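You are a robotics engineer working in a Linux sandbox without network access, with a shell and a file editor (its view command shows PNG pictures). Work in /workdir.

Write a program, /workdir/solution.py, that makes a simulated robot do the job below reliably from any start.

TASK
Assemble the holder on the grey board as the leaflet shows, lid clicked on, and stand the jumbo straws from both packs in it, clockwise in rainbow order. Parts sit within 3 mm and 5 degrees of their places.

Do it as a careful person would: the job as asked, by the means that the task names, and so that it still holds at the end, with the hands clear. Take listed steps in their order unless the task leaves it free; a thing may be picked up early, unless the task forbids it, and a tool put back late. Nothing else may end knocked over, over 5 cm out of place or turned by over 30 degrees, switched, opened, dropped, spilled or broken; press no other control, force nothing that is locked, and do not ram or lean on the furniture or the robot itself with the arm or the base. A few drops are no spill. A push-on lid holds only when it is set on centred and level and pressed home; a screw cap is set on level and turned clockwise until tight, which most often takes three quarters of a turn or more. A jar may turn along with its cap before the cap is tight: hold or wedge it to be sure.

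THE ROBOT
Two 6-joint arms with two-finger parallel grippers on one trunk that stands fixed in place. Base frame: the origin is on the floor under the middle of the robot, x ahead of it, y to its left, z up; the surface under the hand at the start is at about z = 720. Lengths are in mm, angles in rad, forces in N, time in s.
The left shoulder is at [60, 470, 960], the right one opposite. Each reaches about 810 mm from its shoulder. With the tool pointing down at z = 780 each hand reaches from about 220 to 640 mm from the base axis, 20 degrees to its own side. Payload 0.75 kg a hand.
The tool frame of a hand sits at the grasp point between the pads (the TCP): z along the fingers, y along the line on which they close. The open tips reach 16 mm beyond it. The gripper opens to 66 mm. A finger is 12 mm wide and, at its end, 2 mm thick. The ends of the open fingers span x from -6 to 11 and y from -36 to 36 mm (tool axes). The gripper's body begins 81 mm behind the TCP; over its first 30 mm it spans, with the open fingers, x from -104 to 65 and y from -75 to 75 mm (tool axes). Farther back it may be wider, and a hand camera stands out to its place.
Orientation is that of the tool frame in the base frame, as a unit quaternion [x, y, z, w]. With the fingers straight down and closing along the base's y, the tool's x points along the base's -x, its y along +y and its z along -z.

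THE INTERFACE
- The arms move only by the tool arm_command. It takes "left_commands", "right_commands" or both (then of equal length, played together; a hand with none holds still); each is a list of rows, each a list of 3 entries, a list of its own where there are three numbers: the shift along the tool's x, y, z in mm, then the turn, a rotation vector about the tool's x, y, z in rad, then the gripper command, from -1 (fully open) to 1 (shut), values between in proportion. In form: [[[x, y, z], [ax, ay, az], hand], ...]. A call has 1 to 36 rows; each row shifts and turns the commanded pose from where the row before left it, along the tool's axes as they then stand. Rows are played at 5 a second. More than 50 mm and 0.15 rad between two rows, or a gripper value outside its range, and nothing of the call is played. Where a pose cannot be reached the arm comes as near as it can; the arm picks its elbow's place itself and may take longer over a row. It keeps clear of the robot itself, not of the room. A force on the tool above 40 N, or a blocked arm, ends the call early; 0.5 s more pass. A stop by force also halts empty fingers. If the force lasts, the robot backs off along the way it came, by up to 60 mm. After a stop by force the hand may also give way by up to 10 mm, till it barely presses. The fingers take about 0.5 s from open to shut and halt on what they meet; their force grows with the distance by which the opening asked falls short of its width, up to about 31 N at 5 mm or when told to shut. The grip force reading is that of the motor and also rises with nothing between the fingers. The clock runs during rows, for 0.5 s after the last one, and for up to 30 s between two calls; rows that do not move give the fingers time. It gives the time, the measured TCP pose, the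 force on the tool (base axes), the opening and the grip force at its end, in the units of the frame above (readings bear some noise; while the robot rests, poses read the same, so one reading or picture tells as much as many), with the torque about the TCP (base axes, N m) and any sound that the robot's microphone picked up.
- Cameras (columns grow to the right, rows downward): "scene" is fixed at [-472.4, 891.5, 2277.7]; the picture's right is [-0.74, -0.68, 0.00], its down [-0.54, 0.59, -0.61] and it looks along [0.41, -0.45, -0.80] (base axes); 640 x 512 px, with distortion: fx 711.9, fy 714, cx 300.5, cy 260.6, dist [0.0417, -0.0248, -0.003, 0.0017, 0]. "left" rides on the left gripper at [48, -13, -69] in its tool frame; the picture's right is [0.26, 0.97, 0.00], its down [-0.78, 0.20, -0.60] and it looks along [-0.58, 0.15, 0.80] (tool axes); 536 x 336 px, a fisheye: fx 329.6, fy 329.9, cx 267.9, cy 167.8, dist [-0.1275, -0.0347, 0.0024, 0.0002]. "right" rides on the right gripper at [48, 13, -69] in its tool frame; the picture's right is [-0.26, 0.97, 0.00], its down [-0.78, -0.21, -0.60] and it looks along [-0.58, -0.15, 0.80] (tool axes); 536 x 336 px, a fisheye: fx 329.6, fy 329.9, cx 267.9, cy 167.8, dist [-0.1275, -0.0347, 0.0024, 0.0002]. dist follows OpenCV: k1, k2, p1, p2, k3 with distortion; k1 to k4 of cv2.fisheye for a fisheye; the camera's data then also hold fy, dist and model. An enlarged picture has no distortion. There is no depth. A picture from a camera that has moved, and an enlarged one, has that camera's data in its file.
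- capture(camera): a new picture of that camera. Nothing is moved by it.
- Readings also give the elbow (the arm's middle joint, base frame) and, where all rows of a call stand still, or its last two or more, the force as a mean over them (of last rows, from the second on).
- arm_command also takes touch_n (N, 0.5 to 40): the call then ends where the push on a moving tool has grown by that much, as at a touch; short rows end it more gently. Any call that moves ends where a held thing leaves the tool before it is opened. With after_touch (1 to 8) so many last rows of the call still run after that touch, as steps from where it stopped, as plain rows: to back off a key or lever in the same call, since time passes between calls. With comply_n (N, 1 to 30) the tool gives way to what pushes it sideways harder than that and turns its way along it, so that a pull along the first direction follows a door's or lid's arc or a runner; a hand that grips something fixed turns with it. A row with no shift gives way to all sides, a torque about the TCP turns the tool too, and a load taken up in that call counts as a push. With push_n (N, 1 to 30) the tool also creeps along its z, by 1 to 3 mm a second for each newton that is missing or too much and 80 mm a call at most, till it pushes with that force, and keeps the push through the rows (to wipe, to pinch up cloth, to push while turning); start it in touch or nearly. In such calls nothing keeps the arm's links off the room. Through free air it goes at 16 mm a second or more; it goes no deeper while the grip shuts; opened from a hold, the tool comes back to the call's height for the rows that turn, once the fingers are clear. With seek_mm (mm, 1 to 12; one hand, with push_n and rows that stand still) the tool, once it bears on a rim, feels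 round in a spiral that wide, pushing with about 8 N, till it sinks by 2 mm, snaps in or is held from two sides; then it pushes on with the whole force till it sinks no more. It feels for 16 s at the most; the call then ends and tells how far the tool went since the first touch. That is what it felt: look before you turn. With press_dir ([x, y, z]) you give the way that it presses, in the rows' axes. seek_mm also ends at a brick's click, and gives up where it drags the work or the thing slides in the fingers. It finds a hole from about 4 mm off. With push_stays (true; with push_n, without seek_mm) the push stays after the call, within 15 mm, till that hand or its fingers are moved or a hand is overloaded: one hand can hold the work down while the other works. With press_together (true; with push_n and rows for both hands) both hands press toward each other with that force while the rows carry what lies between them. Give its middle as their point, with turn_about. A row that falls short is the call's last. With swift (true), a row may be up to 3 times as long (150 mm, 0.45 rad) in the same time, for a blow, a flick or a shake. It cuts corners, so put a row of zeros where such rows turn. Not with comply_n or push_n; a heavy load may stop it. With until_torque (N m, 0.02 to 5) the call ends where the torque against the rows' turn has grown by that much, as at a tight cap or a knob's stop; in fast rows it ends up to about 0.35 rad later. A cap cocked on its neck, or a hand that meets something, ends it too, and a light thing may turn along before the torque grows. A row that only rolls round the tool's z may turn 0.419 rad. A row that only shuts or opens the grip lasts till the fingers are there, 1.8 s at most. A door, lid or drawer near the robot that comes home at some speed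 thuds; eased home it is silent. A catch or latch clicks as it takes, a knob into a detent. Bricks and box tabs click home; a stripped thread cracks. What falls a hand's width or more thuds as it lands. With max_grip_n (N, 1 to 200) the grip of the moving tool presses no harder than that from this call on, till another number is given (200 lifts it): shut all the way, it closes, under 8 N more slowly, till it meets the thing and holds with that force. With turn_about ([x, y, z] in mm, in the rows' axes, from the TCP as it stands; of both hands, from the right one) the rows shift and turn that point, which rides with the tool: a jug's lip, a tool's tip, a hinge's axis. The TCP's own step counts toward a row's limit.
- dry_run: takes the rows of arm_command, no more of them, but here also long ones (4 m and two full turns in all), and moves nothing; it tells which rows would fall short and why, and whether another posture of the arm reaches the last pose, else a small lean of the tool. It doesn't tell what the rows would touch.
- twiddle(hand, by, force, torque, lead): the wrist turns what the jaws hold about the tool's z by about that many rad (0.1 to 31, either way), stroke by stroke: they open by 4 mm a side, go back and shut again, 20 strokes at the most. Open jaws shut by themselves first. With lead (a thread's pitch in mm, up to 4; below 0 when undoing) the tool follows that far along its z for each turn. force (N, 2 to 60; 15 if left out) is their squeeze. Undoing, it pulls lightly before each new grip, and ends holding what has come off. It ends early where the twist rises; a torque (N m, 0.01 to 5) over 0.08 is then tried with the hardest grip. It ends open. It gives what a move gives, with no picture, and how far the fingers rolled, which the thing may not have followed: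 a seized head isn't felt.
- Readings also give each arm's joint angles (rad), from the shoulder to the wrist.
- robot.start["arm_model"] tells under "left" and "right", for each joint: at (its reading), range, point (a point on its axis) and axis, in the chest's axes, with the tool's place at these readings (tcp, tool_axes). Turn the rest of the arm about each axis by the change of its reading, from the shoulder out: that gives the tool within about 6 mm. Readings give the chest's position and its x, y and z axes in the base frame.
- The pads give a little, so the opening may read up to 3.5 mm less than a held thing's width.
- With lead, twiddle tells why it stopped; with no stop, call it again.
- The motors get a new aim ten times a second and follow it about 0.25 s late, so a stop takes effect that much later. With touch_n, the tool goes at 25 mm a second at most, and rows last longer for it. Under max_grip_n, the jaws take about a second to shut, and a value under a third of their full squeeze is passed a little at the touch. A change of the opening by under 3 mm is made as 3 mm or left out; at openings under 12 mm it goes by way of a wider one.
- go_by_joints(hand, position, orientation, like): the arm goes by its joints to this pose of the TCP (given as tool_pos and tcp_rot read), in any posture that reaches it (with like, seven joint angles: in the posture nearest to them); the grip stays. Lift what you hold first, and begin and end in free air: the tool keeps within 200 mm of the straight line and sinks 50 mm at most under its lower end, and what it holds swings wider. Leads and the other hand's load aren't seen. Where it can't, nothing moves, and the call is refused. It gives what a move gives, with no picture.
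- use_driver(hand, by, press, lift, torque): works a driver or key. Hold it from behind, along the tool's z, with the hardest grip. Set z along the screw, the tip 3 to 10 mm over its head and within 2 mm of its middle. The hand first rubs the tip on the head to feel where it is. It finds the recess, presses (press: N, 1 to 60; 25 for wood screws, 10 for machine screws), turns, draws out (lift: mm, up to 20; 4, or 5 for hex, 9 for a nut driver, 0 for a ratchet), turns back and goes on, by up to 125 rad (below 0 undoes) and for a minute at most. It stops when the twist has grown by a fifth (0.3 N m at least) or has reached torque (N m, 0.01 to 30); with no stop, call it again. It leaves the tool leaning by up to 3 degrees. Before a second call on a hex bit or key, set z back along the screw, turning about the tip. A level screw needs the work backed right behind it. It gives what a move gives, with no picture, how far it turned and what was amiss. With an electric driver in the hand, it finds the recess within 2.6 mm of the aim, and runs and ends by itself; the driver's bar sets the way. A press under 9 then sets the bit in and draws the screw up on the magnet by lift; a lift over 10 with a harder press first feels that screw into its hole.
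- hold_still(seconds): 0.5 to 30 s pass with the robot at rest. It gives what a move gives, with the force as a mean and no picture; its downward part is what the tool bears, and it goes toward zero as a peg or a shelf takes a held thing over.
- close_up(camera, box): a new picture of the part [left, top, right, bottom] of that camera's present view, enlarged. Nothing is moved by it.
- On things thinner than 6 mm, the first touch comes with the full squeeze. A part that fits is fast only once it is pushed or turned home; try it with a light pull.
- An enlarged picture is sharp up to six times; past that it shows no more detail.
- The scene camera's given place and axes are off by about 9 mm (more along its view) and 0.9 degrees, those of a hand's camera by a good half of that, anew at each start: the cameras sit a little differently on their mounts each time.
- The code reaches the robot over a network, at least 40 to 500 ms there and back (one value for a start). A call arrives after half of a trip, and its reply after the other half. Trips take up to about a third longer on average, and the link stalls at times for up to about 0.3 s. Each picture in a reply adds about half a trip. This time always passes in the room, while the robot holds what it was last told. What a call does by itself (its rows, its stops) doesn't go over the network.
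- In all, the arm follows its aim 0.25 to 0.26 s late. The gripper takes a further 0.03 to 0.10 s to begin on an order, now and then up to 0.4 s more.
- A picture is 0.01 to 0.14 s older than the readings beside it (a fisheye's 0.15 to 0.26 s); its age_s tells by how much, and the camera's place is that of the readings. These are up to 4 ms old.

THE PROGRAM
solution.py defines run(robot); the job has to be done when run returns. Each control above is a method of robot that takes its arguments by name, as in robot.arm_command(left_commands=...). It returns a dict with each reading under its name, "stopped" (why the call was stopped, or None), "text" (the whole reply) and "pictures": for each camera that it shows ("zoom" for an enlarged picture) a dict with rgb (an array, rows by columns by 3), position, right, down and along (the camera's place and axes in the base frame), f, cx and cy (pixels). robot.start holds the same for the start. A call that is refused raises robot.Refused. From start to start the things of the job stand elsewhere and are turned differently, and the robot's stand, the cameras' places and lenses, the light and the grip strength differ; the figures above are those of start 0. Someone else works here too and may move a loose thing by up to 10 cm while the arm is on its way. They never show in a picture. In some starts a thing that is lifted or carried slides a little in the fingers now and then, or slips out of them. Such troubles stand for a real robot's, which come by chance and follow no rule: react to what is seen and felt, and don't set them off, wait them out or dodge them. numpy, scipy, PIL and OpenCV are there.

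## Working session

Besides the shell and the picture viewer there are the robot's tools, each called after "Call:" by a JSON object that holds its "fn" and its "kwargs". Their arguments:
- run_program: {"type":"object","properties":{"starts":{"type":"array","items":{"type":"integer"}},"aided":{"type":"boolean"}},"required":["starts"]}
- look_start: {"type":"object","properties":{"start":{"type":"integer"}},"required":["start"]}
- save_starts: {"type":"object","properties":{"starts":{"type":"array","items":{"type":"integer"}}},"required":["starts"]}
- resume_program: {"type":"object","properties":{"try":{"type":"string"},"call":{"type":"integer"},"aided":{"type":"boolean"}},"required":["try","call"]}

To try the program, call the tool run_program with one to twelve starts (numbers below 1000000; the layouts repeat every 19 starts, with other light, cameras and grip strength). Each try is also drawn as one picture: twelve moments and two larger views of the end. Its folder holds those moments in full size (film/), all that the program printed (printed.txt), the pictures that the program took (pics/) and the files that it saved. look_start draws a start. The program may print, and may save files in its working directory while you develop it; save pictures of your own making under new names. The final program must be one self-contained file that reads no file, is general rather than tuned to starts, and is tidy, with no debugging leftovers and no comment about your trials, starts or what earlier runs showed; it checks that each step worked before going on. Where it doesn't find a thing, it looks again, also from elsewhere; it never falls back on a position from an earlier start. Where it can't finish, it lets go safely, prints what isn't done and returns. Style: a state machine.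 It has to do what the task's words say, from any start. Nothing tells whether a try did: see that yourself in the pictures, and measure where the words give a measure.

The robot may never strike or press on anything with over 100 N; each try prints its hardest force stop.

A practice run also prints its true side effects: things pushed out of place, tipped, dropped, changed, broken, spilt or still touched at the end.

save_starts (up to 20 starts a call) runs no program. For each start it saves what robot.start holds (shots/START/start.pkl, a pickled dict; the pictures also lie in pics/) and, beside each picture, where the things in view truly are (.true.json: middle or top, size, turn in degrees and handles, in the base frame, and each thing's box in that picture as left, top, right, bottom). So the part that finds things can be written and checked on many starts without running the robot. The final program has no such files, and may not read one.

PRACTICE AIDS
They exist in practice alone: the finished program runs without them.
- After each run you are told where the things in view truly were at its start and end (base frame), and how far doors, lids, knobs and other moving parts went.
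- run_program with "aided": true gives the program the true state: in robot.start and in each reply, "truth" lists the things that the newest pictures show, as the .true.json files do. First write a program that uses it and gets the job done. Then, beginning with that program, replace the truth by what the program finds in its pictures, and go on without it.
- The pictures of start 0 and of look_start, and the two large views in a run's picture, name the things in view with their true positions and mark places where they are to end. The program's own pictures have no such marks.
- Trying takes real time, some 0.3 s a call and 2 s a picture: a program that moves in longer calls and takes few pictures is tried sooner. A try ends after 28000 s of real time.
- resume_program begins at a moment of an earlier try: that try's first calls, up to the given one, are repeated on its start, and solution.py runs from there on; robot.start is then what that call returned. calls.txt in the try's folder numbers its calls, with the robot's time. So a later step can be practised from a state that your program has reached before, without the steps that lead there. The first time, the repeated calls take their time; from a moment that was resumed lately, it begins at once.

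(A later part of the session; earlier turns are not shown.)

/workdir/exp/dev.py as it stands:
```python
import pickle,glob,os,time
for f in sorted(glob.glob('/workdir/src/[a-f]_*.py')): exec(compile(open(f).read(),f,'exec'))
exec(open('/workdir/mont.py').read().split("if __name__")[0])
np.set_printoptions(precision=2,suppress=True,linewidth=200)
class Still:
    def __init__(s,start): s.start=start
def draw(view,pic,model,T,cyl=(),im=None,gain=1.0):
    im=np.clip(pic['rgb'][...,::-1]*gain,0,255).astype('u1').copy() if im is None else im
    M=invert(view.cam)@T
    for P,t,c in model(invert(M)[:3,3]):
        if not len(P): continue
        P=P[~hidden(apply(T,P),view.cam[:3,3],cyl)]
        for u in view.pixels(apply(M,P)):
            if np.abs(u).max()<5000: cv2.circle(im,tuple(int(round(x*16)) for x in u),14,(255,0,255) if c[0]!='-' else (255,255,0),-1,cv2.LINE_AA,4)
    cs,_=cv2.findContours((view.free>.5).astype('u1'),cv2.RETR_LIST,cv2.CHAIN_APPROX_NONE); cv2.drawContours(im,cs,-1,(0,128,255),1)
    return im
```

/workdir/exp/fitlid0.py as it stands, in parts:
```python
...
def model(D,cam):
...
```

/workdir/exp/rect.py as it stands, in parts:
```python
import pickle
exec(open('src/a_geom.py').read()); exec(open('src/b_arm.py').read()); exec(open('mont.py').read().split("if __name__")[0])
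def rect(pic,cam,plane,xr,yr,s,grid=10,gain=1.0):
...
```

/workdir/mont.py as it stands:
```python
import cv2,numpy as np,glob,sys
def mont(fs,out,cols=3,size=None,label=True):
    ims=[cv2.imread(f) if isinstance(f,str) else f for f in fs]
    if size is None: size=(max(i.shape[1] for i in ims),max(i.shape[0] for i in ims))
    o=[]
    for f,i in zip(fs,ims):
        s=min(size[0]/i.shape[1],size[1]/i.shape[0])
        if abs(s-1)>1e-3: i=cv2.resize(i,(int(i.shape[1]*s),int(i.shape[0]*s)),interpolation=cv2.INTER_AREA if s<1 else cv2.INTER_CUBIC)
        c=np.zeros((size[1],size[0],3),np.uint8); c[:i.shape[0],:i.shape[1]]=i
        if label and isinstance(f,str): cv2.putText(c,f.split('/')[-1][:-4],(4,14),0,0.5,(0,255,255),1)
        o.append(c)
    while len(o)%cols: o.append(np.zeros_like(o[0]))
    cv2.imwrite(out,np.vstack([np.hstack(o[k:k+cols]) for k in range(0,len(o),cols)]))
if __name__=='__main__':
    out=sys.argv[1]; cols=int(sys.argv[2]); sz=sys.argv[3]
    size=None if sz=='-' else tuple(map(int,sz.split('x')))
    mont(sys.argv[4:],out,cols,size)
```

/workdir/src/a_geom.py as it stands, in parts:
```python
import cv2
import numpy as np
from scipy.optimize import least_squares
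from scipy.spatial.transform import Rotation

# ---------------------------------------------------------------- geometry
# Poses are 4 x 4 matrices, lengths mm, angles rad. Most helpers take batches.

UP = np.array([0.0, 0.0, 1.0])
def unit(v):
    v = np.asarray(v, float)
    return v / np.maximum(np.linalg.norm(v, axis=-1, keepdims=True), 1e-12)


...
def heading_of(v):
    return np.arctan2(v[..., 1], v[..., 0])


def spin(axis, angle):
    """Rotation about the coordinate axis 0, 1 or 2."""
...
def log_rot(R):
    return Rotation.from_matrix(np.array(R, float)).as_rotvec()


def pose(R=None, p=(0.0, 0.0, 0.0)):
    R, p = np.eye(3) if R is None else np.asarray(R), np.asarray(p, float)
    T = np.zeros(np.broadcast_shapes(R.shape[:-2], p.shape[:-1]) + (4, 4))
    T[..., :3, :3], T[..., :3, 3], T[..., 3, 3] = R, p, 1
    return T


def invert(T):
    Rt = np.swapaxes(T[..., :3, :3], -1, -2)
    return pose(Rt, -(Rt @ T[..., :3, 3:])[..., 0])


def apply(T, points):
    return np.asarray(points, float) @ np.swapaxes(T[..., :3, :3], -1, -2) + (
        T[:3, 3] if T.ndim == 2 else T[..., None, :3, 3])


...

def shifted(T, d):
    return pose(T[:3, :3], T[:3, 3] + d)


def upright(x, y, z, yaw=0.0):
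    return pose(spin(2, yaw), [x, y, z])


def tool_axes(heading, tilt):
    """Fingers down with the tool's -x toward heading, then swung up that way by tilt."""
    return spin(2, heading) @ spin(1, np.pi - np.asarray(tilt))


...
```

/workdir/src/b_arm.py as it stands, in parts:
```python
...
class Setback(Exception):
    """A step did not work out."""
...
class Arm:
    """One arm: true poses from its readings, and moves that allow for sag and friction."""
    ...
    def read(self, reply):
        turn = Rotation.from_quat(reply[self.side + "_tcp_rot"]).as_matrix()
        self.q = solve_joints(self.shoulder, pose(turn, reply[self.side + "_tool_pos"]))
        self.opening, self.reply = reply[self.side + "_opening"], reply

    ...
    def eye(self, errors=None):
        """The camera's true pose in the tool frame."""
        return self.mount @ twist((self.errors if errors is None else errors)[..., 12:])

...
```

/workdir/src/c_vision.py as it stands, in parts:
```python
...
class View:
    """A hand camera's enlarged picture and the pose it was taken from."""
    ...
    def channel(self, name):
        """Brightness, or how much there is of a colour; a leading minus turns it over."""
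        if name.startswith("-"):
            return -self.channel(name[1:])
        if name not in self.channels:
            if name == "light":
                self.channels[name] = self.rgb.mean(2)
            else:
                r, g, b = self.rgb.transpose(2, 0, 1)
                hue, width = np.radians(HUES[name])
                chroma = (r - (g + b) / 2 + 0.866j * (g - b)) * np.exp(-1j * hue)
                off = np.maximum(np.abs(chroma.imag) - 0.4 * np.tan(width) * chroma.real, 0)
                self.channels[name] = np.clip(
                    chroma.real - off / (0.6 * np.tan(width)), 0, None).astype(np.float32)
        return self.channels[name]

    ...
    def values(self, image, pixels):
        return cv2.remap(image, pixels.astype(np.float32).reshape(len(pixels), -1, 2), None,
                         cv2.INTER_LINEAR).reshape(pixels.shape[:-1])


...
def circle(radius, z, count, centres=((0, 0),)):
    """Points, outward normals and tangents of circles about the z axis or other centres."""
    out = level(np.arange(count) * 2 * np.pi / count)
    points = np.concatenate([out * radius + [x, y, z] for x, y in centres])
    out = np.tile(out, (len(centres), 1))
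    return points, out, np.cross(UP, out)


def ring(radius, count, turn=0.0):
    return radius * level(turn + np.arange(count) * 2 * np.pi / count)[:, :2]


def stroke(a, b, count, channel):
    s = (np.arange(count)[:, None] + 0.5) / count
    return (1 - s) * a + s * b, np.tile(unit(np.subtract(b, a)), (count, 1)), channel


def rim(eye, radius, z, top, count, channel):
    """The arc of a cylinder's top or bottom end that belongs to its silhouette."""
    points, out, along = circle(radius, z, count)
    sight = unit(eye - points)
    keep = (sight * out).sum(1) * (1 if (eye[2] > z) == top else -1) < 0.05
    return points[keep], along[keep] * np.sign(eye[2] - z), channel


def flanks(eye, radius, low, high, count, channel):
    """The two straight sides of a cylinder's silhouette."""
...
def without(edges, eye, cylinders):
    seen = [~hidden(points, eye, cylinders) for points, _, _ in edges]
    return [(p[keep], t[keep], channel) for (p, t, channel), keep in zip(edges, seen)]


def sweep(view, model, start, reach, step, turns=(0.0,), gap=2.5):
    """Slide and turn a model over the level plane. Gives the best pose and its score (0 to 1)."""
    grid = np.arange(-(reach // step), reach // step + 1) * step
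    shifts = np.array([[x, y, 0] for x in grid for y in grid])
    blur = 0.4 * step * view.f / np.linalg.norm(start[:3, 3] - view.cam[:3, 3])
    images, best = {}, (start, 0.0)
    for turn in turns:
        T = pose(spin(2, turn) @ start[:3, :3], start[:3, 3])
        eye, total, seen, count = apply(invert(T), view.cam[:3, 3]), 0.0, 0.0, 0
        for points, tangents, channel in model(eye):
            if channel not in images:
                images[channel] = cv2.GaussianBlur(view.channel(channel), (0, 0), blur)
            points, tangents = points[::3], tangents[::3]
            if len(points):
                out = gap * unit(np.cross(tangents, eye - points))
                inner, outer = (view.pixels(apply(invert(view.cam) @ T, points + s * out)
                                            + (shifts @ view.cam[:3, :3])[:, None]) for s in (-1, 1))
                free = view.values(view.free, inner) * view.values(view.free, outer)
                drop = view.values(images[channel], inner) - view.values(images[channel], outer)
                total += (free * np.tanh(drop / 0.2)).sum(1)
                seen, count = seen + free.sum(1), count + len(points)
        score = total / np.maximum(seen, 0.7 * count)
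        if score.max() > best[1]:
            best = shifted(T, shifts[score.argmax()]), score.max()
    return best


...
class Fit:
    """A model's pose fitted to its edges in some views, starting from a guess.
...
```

View /workdir/v/m.png

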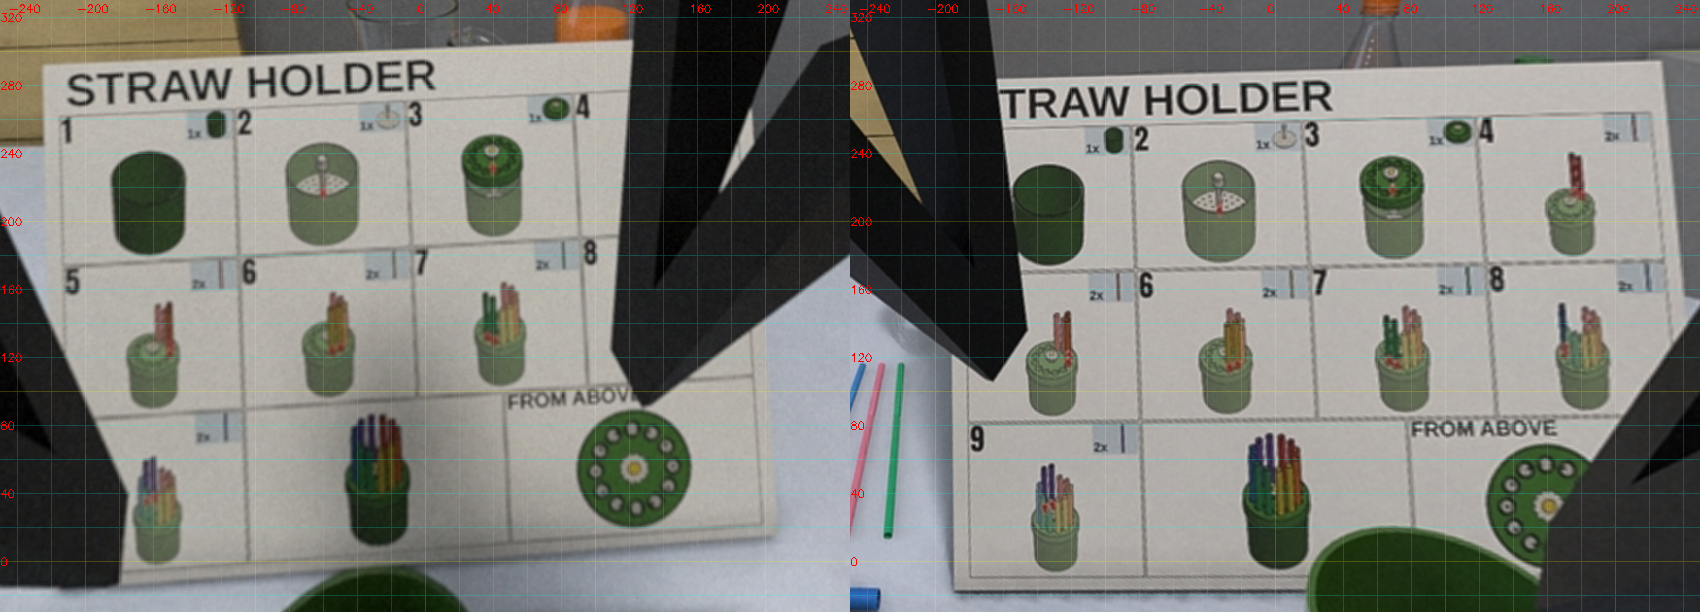

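View /workdir/v/m2.png

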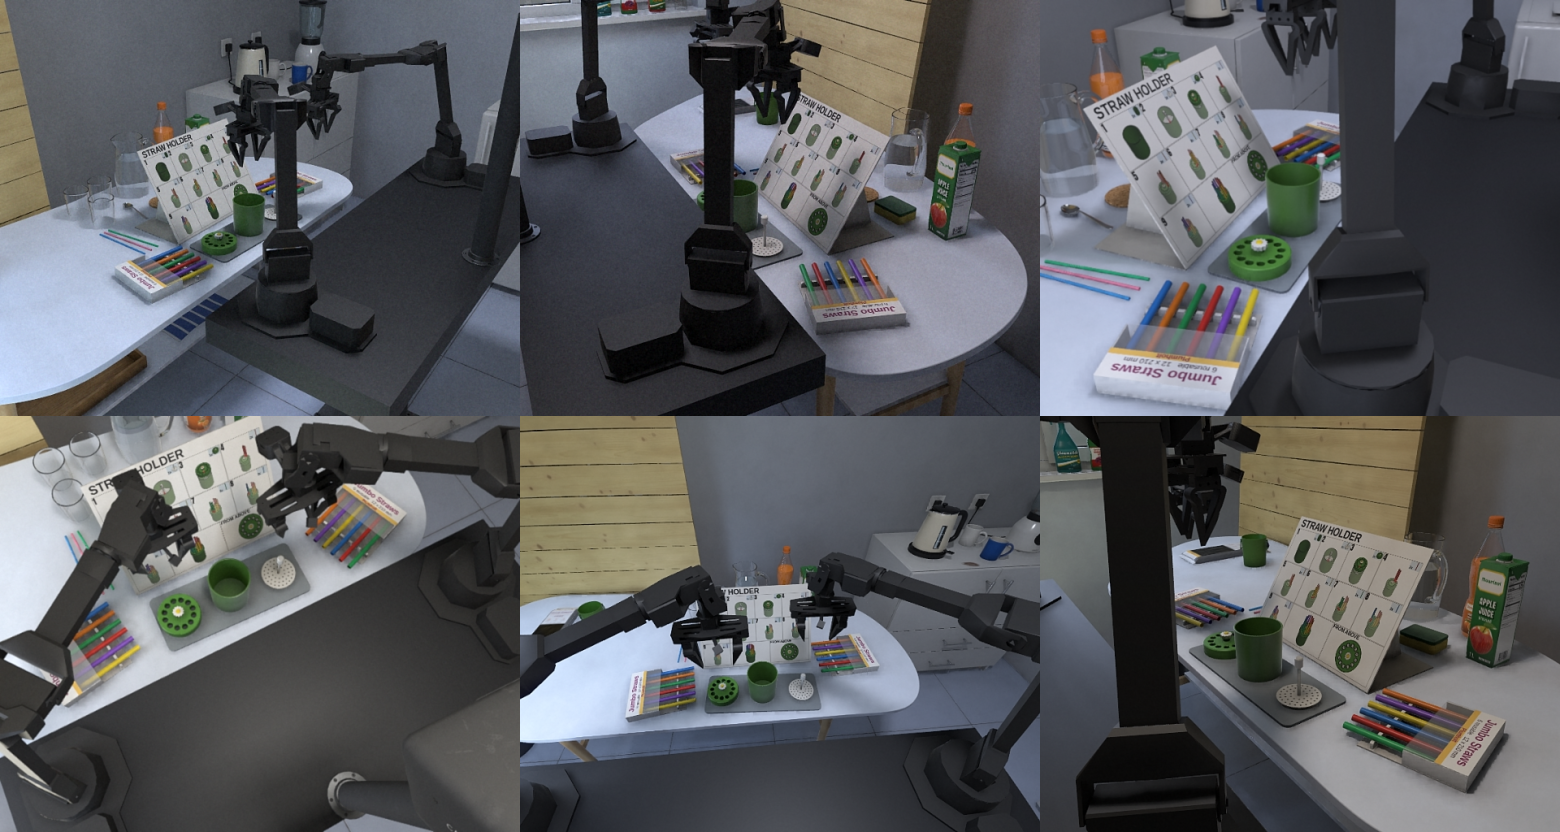

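```bash
cd /workdir; python - <<'EOF'
import re
s=open('src/a_geom.py').read()
s=s.replace('''import cv2
import numpy as np
from scipy.optimize import least_squares
from scipy.spatial.transform import Rotation
''','''import cv2
import numpy as np
from scipy.optimize import least_squares, linear_sum_assignment
from scipy.sparse.csgraph import dijkstra
from scipy.spatial.distance import cdist
from scipy.spatial.transform import Rotation
''')
s=s.replace('''def upright(x, y, z, yaw=0.0):
    return pose(spin(2, yaw), [x, y, z])
''','''def upright(x, y, z, yaw=0.0):
    return pose(spin(2, yaw), np.stack(np.broadcast_arrays(x, y, z), -1))


def grid(*axes):
    """All combinations of the values, one flat array for each axis."""
    return [a.ravel() for a in np.meshgrid(*axes, indexing="ij")]
''')
s=s.replace("def shifted(T, d):\n    return pose(T[:3, :3], T[:3, 3] + d)","def shifted(T, d):\n    return pose(T[..., :3, :3], T[..., :3, 3] + d)")
open('src/a_geom.py','w').write(s)

s=open('src/c_vision.py').read()
s=s.replace('''        """Brightness, or how much there is of a colour; a leading minus turns it over."""
        if name.startswith("-"):
            return -self.channel(name[1:])
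        if name not in self.channels:
            if name == "light":
                self.channels[name] = self.rgb.mean(2)
            else:
''','''        """Brightness, or how much there is of any or of one colour; a minus turns it over."""
        if name.startswith("-"):
            return -self.channel(name[1:])
        if name not in self.channels:
            if name == "light":
                self.channels[name] = self.rgb.mean(2)
            elif name == "colour":
                self.channels[name] = np.ptp(self.rgb, axis=2)
            else:
''')
s=s.replace('''def rim(eye,''','''def loop(points, channel):
    """A closed edge through points that run anticlockwise round where the channel is high."""
    return points, unit(np.roll(points, -1, 0) - np.roll(points, 1, 0)), channel


def placed(model, T, eye):
    """The edges of a model that stands at T in the frame of the eye."""
    return [(apply(T, p), t @ T[:3, :3].T, channel) for p, t, channel in model(apply(invert(T), eye))]


def rim(eye,''')
s=s.replace('''    grid = np.arange(-(reach // step), reach // step + 1) * step
    shifts = np.array([[x, y, 0] for x in grid for y in grid])
''','''    steps = np.arange(-(reach // step), reach // step + 1) * step
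    shifts = np.stack(grid(steps, steps, [0.0]), -1)
    shifts = shifts[np.linalg.norm(shifts, axis=1) <= reach + step / 2]
''')
open('src/c_vision.py','w').write(s)
EOF
cat > src/d_things.py <<'EOF'


# -------------------------------------------------------------- the things

TABLE, BOARD = 720.0, 726.0
RAINBOW = ("red", "orange", "yellow", "green", "blue", "purple")
STRAW_LENGTH, STRAW_RADIUS = 210.0, 6.0


class Solid:
    """A box or, with a radius, a tube or cylinder about z, given by its middle and half sizes."""

    def __init__(self, T, half, radius=None):
        self.inverse, self.half, self.radius = invert(T), np.array(half, float), radius

    def distance(self, points):
        p = apply(self.inverse, points)
        if self.radius is not None:
            p = np.stack([np.hypot(p[..., 0], p[..., 1]) - self.radius, p[..., 2]], -1)
        out = np.abs(p) - self.half
        return np.linalg.norm(np.maximum(out, 0), axis=-1) + np.minimum(out.max(-1), 0)


def block(T, low, high):
    return Solid(T @ pose(p=np.add(low, high) / 2), np.subtract(high, low) / 2)


def drum(T, radius, low, high, bore=None):
    bore = -radius if bore is None else bore
    return Solid(T @ upright(0, 0, (low + high) / 2), [(radius - bore) / 2, (high - low) / 2],
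                 (radius + bore) / 2)


class Thing:
    """Something that is known by its edges. T is its pose as last seen, or None.

    height: where its origin rests. marks: points that a picture of it should hold.
    period: the turn after which its edges repeat, if its outline is round."""

    T, period, turns, stride = None, None, (0.0,), 3.0

    def at_rest(self, T):
        return upright(T[0, 3], T[1, 3], self.height, heading_of(T[:3, 0]))

    def edges(self, eye):
        return self.outline(eye)

    def spot(self, view, guess, reach, spread, cylinders=()):
        """Its Fit if the view shows it within reach mm of the guess, else None."""
        turns = self.turns if reach > 30 else np.array(self.turns)[np.abs(self.turns) < 0.1]
        T, score = sweep(view, self.outline, guess, reach, self.stride, turns)
        if score < 0.3:
            return None
        T = Fit([view], self.outline, T, spread, cylinders, 2 * self.stride).T
        if self.period:
            turns = np.arange(-self.period / 2, self.period / 2, 0.035)
            T = sweep(view, self.edges, T, 1.0, 1.0, turns, gap=1.2)[0]
        fit = Fit([view], self.edges, T, spread, cylinders, 2.5)
        return fit if fit.share > 0.6 and fit.count > 30 else None


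class Cup(Thing):
    """The origin is in the middle of the rim."""

    name, height, depth = "cup", BOARD + 105, 102.0
    marks = circle(52.0, 0.0, 8)[0]

    def outline(self, eye):
        return [loop(circle(48.0, 0.0, 90)[0], "holder")]

    def edges(self, eye):
        return [loop(circle(50.0, 0.0, 90)[0], "holder"), loop(circle(47.0, 0.0, 90)[0], "-light")]

    def solids(self):
        return [drum(self.T, 50, -105, 0, bore=47)]


class Insert(Thing):
    """The origin is in the top of the disc."""

    name, foot, period = "insert", 11.0, np.pi
    height = BOARD + foot
    marks = circle(45.0, 0.0, 8)[0]
    dots = np.concatenate([ring(15.72, 10), ring(25.94, 16), ring(35.43, 22)])
    stem = ((upright(0, 0, 0), 5.0, 60.0), (upright(0, 0, 58), 9.5, 21.0))
    balls = np.r_[np.c_[ring(35, 12), np.tile([-4, 7.5], (12, 1))], [[0, 0, 30, 4]]]

    def outline(self, eye):
        return without([loop(circle(42.5, 0.0, 90)[0], "light")], eye, self.stem)

    def edges(self, eye):
        points, _, along = circle(1.7, 0.0, 6, self.dots)
        return self.outline(eye) + without([(points, along, "-light")], eye, self.stem)

    def solids(self):
        return [drum(self.T, 43, -self.foot, 0), drum(self.T, 8, 0, 77)]


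class Lid(Thing):
    """The origin is in the top face, under the flower."""

    name, skirt, period = "lid", 21.0, np.pi / 6
    height = BOARD + skirt
    marks = circle(56.0, -5.0, 8)[0]
    holes = ring(36.23, 12)
    flower = ((upright(0, 0, 0), 15.5, 18.0),)
    balls = np.c_[ring(43, 16), np.tile([-10.5, 10.5], (16, 1))]

    def outline(self, eye):
        sides = [rim(eye, 53.5, -2.1, True, 90, "holder"), rim(eye, 53.5, -self.skirt, False, 90, "holder")]
        return without(sides, eye, self.flower) + [loop(circle(13.0, 16.0, 36)[0], "light"),
                                                   loop(circle(5.8, 17.6, 36)[0], "yellow")]

    def edges(self, eye):
        bores, out, along = circle(6.71, -1.2, 18, self.holes)
        sight = unit(eye - bores)
        clear = (sight * out).sum(1) < 0.8 * sight[:, 2]
        petals = np.stack([ring(12.05, 12), ring(14.27, 12, np.pi / 12)], 1).reshape(24, 2)
        corners = np.c_[petals, np.full(24, 16.2)]
        sides = np.roll(corners, -1, 0) - corners
        away = (np.cross(sides, UP) * (eye - corners)).sum(1) < 0
        flat = [(bores[clear], along[clear], "-holder"), rim(eye, 53.5, -2.13, True, 90, "holder")]
        return without(flat, eye, self.flower) + [((corners + sides / 2)[away], unit(sides)[away], "-holder")]

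    def solids(self):
        return [drum(self.T, 54, -self.skirt, 0), drum(self.T, 15, 0, 19)]


class Leaflet(Thing):
    """The origin is in the middle of the foot; x points away from the reader."""

    name, height, stride = "leaflet", TABLE, 4.0
    turns = np.radians(np.arange(-12, 13, 3))
    # The printed face, with x to the reader's right and y up the sheet.
    face = pose(spin(2, -np.pi / 2) @ spin(0, np.radians(63)))
    marks = apply(face, [[-180, 250, 0], [180, 250, 0], [175, 10, 0], [-180, 90, 0]])
    # Its green figures: middle, half sizes and squareness.
    figures = ((-151, 213.5, 22, 30.5, 3), (-50, 213.5, 22, 30.5, 3), (50, 213.5, 18, 30, 3),
               (134, 42.5, 34, 34, 2))

    def outline(self, eye):
        out = ring(1.0, 48)
        shapes = [[u, v] + out * [a, b] / np.linalg.norm(out, power, axis=1)[:, None]
                  for u, v, a, b, power in self.figures]
        return [loop(apply(self.face, np.c_[shape, np.zeros(48)]), "holder") for shape in shapes]

    def solids(self):
        """The sheet with its stand, and the room behind it where other things stand."""
        return [block(self.T @ self.face, (-210, 0, -200), (210, 297, 0)),
                block(self.T, (150, -900, 0), (900, 900, 320)),
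                block(self.T, (100, 210, 0), (900, 900, 200))]


def straw_model(colour, first=0.0, last=STRAW_LENGTH):
    """The silhouette of part of a straw. The origin is at its top, z runs to its tip."""
    def edges(eye):
        ends = [rim(eye, STRAW_RADIUS, z, z > 0, 24, colour) for z in (first, last) if z in (0, STRAW_LENGTH)]
        return ends + flanks(eye, STRAW_RADIUS, first, last, int((last - first) / 3), colour)
    return edges


class Pack(Thing):
    """The origin is in the middle of the straws' free ends; x runs into the sleeve."""

    height, mouth, middle = TABLE + 17, 115.0, np.array([126.0, 0, 0])
    turns = np.radians(np.arange(-40, 41, 4))
    marks = np.array([[-5, 80, 0], [-5, -80, 0], [175, 90, 14], [175, -90, 14]], float)
    stripe = np.array([[163, -88, 14], [173, -88, 14], [173, 88, 14], [163, 88, 14]], float)

    def __init__(self, name):
        self.name, self.slots, self.home = name, dict(enumerate(range(6))), None

    @staticmethod
    def slot(k):
        """The pose of the straw in slot k: x up, z into the sleeve."""
        return pose(spin(2, np.pi) @ spin(1, -np.pi / 2), [0, (k - 2.5) * 28, 0])

    def outline(self, eye):
        sides = zip(self.stripe, np.roll(self.stripe, -1, 0), (6, 40, 6, 40))
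        return [stroke(a, b, count, "amber") for a, b, count in sides] + [
            edge for k in self.slots.values()
            for edge in placed(straw_model("colour", 0, 75), self.slot(k), eye)]

    def name_colours(self, view, T):
        """Tell which colour lies in which slot."""
        points = np.array([apply(T @ self.slot(k), np.outer(np.arange(8, 100, 4), UP)) for k in range(6)])
        pixels = view.pixels(apply(invert(view.cam), points))
        amounts = np.array([np.median(view.values(view.channel(c), pixels), axis=1) for c in RAINBOW])
        slots = linear_sum_assignment(amounts / (amounts.max(0) + 1e-6), maximize=True)[1]
        if amounts[range(6), slots].min() < 0.1:
            raise Setback(f"the colours in the {self.name} are not clear")
        self.slots = dict(zip(RAINBOW, slots.tolist()))

    def solids(self):
        return [block(self.T, (0, -84, -17), (self.mouth, 84, 6)),
                block(self.T, (self.mouth, -88, -17), (216, 88, 14))]
EOF
cat > exp/t3.py <<'EOF'
exec(open('exp/dev.py').read())
D=pickle.load(open('runs/011_start7/log.pkl','rb')); L=D['log']; A={s:Arm(Still(D['start']),s) for s in ('left','right')}
V=lambda i:View(A[L[i]['side']],L[i]['pic'])
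ims=[]; free=[.05,.05,.1,30,30,30]
for i,th,g,r in ((9,Leaflet(),(560,0,0),120),(12,Leaflet(),(600,-80,0),120),(0,Pack('r'),(440,-330,-1.3),120),(10,Pack('l'),(450,240,1.8),120),(5,Pack('r'),(440,-330,-1.3),120),(6,Insert(),(440,-150,-1.5),120),(9,Lid(),(420,60,-1.57),150),(9,Cup(),(420,0,-1.57),150),(9,Insert(),(420,-120,-1.57),150)):
    v=V(i); t=time.time(); G=upright(g[0],g[1],th.height,g[2]); sc=sweep(v,th.outline,G,r,th.stride,th.turns)[1]; t=time.time()-t
    f=th.spot(v,G,r,free)
    print(i,th.name,round(sc,2),round(t,2),f and (round(f.share,2),f.count,f.T[:3,3],np.degrees(log_rot(f.T[:3,:3]))))
    if f and isinstance(th,Pack): th.name_colours(v,f.T); print(th.slots)
    if f: ims.append(draw(v,L[i]['pic'],th.edges,f.T,gain=1.3))
mont(ims[:6],'v/m.png',3)
EOF
python exp/t3.py
```

```text
9 leaflet 0.42 0.13 (np.float64(0.62), 104, array([585.57, -32.81, 722.46]), array([0.94, 2.15, 4.68]))
12 leaflet 0.4 0.12 (np.float64(0.78), 104, array([567.98, -56.74, 721.21]), array([-0.27,  1.67,  0.54]))
0 r 0.92 1.39 (np.float64(0.91), 365, array([ 520.16, -310.95,  731.6 ]), array([  0.5 ,  -2.57, -84.24]))Traceback (most recent call last):
  File "/workdir/exp/t3.py", line 9, in <module>
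    if f and isinstance(th,Pack): th.name_colours(v,f.T); print(th.slots)
                                  ~~~~~~~~~~~~~~~^^^^^^^
  File "/workdir/src/d_things.py", line 191, in name_colours
    raise Setback(f"the colours in the {self.name} are not clear")
Setback: the colours in the r are not clear
```

```bash
cd /workdir; cat > exp/t4.py <<'EOF'
exec(open('exp/dev.py').read())
D=pickle.load(open('runs/011_start7/log.pkl','rb')); L=D['log']; A={s:Arm(Still(D['start']),s) for s in ('left','right')}
V=lambda i:View(A[L[i]['side']],L[i]['pic'])
free=[.05,.05,.1,30,30,30]
for i,th,g,r in ((0,Pack('r'),(500,-330,-1.5),40),(10,Pack('l'),(490,210,1.6),40)):
    v=V(i); T=th.spot(v,upright(g[0],g[1],th.height,g[2]),r,free).T
    points = np.array([apply(T @ th.slot(k), np.outer(np.arange(8, 100, 4), UP)) for k in range(6)])
    px = v.pixels(apply(invert(v.cam), points))
    print(np.array([np.median(v.values(v.channel(c), px), axis=1) for c in RAINBOW]))
    print(apply(th.slot(0),[[0,0,10],[10,0,0]]), px[:,0])
EOF
python exp/t4.py
```

```text
[[0.99 0.   0.   0.   0.   0.  ]
 [0.   0.   0.   0.   0.84 0.  ]
 [0.   0.   0.84 0.   0.   0.  ]
 [0.   0.   0.   0.   0.   0.  ]
 [0.   0.75 0.   0.   0.   0.07]
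 [0.   0.   0.   0.54 0.   0.  ]]
[[ 10. -70.   0.]
 [ -0. -70.  10.]] [[197.64 213.59]
 [238.69 199.17]
 [281.05 184.29]
 [324.77 168.94]
 [369.93 153.08]
 [416.59 136.69]]
[[0.   0.   0.   1.04 0.   0.  ]
 [0.   0.94 0.   0.   0.   0.  ]
 [0.   0.   0.   0.   0.   0.89]
 [0.   0.   0.61 0.   0.   0.  ]
 [0.74 0.   0.   0.   0.   0.  ]
 [0.   0.   0.   0.   0.61 0.  ]]
[[ 10. -70.   0.]
 [ -0. -70.  10.]] [[199.73  50.76]
 [247.32  65.65]
 [293.21  80.02]
 [337.48  93.87]
 [380.23 107.25]
 [421.52 120.17]]
```

```bash
cd /workdir; sed -i 's/    if f and isinstance(th,Pack): th.name_colours(v,f.T); print(th.slots)/    pass/' exp/t3.py; python exp/t3.py
```

```text
9 leaflet 0.42 0.13 (np.float64(0.62), 104, array([585.57, -32.81, 722.46]), array([0.94, 2.15, 4.68]))
12 leaflet 0.4 0.12 (np.float64(0.78), 104, array([567.98, -56.74, 721.21]), array([-0.27,  1.67,  0.54]))
0 r 0.92 1.39 (np.float64(0.91), 365, array([ 520.16, -310.95,  731.6 ]), array([  0.5 ,  -2.57, -84.24]))
10 l 0.94 1.44 (np.float64(0.97), 452, array([499.32, 187.25, 746.77]), array([-4.51,  0.69, 88.45]))
5 r 0.96 1.48 (np.float64(0.97), 408, array([ 482.21, -298.3 ,  733.79]), array([ -0.44,  -0.63, -83.46]))
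6 insert 0.85 0.02 (np.float64(1.0), 334, array([ 461.31, -165.6 ,  734.62]), array([ -0.15,   0.42, -88.15]))
9 lid 0.91 0.05 (np.float64(1.0), 283, array([469.16, 101.58, 741.  ]), array([ -0.41,  -1.49, -88.43]))
9 cup 0.81 0.02 (np.float64(0.83), 150, array([472.38, -34.15, 824.4 ]), array([  0.1 ,  -0.86, -89.95]))
9 insert 0.94 0.03 (np.float64(1.0), 339, array([ 474.18, -170.11,  740.72]), array([ -0.42,  -1.35, -88.32]))
```

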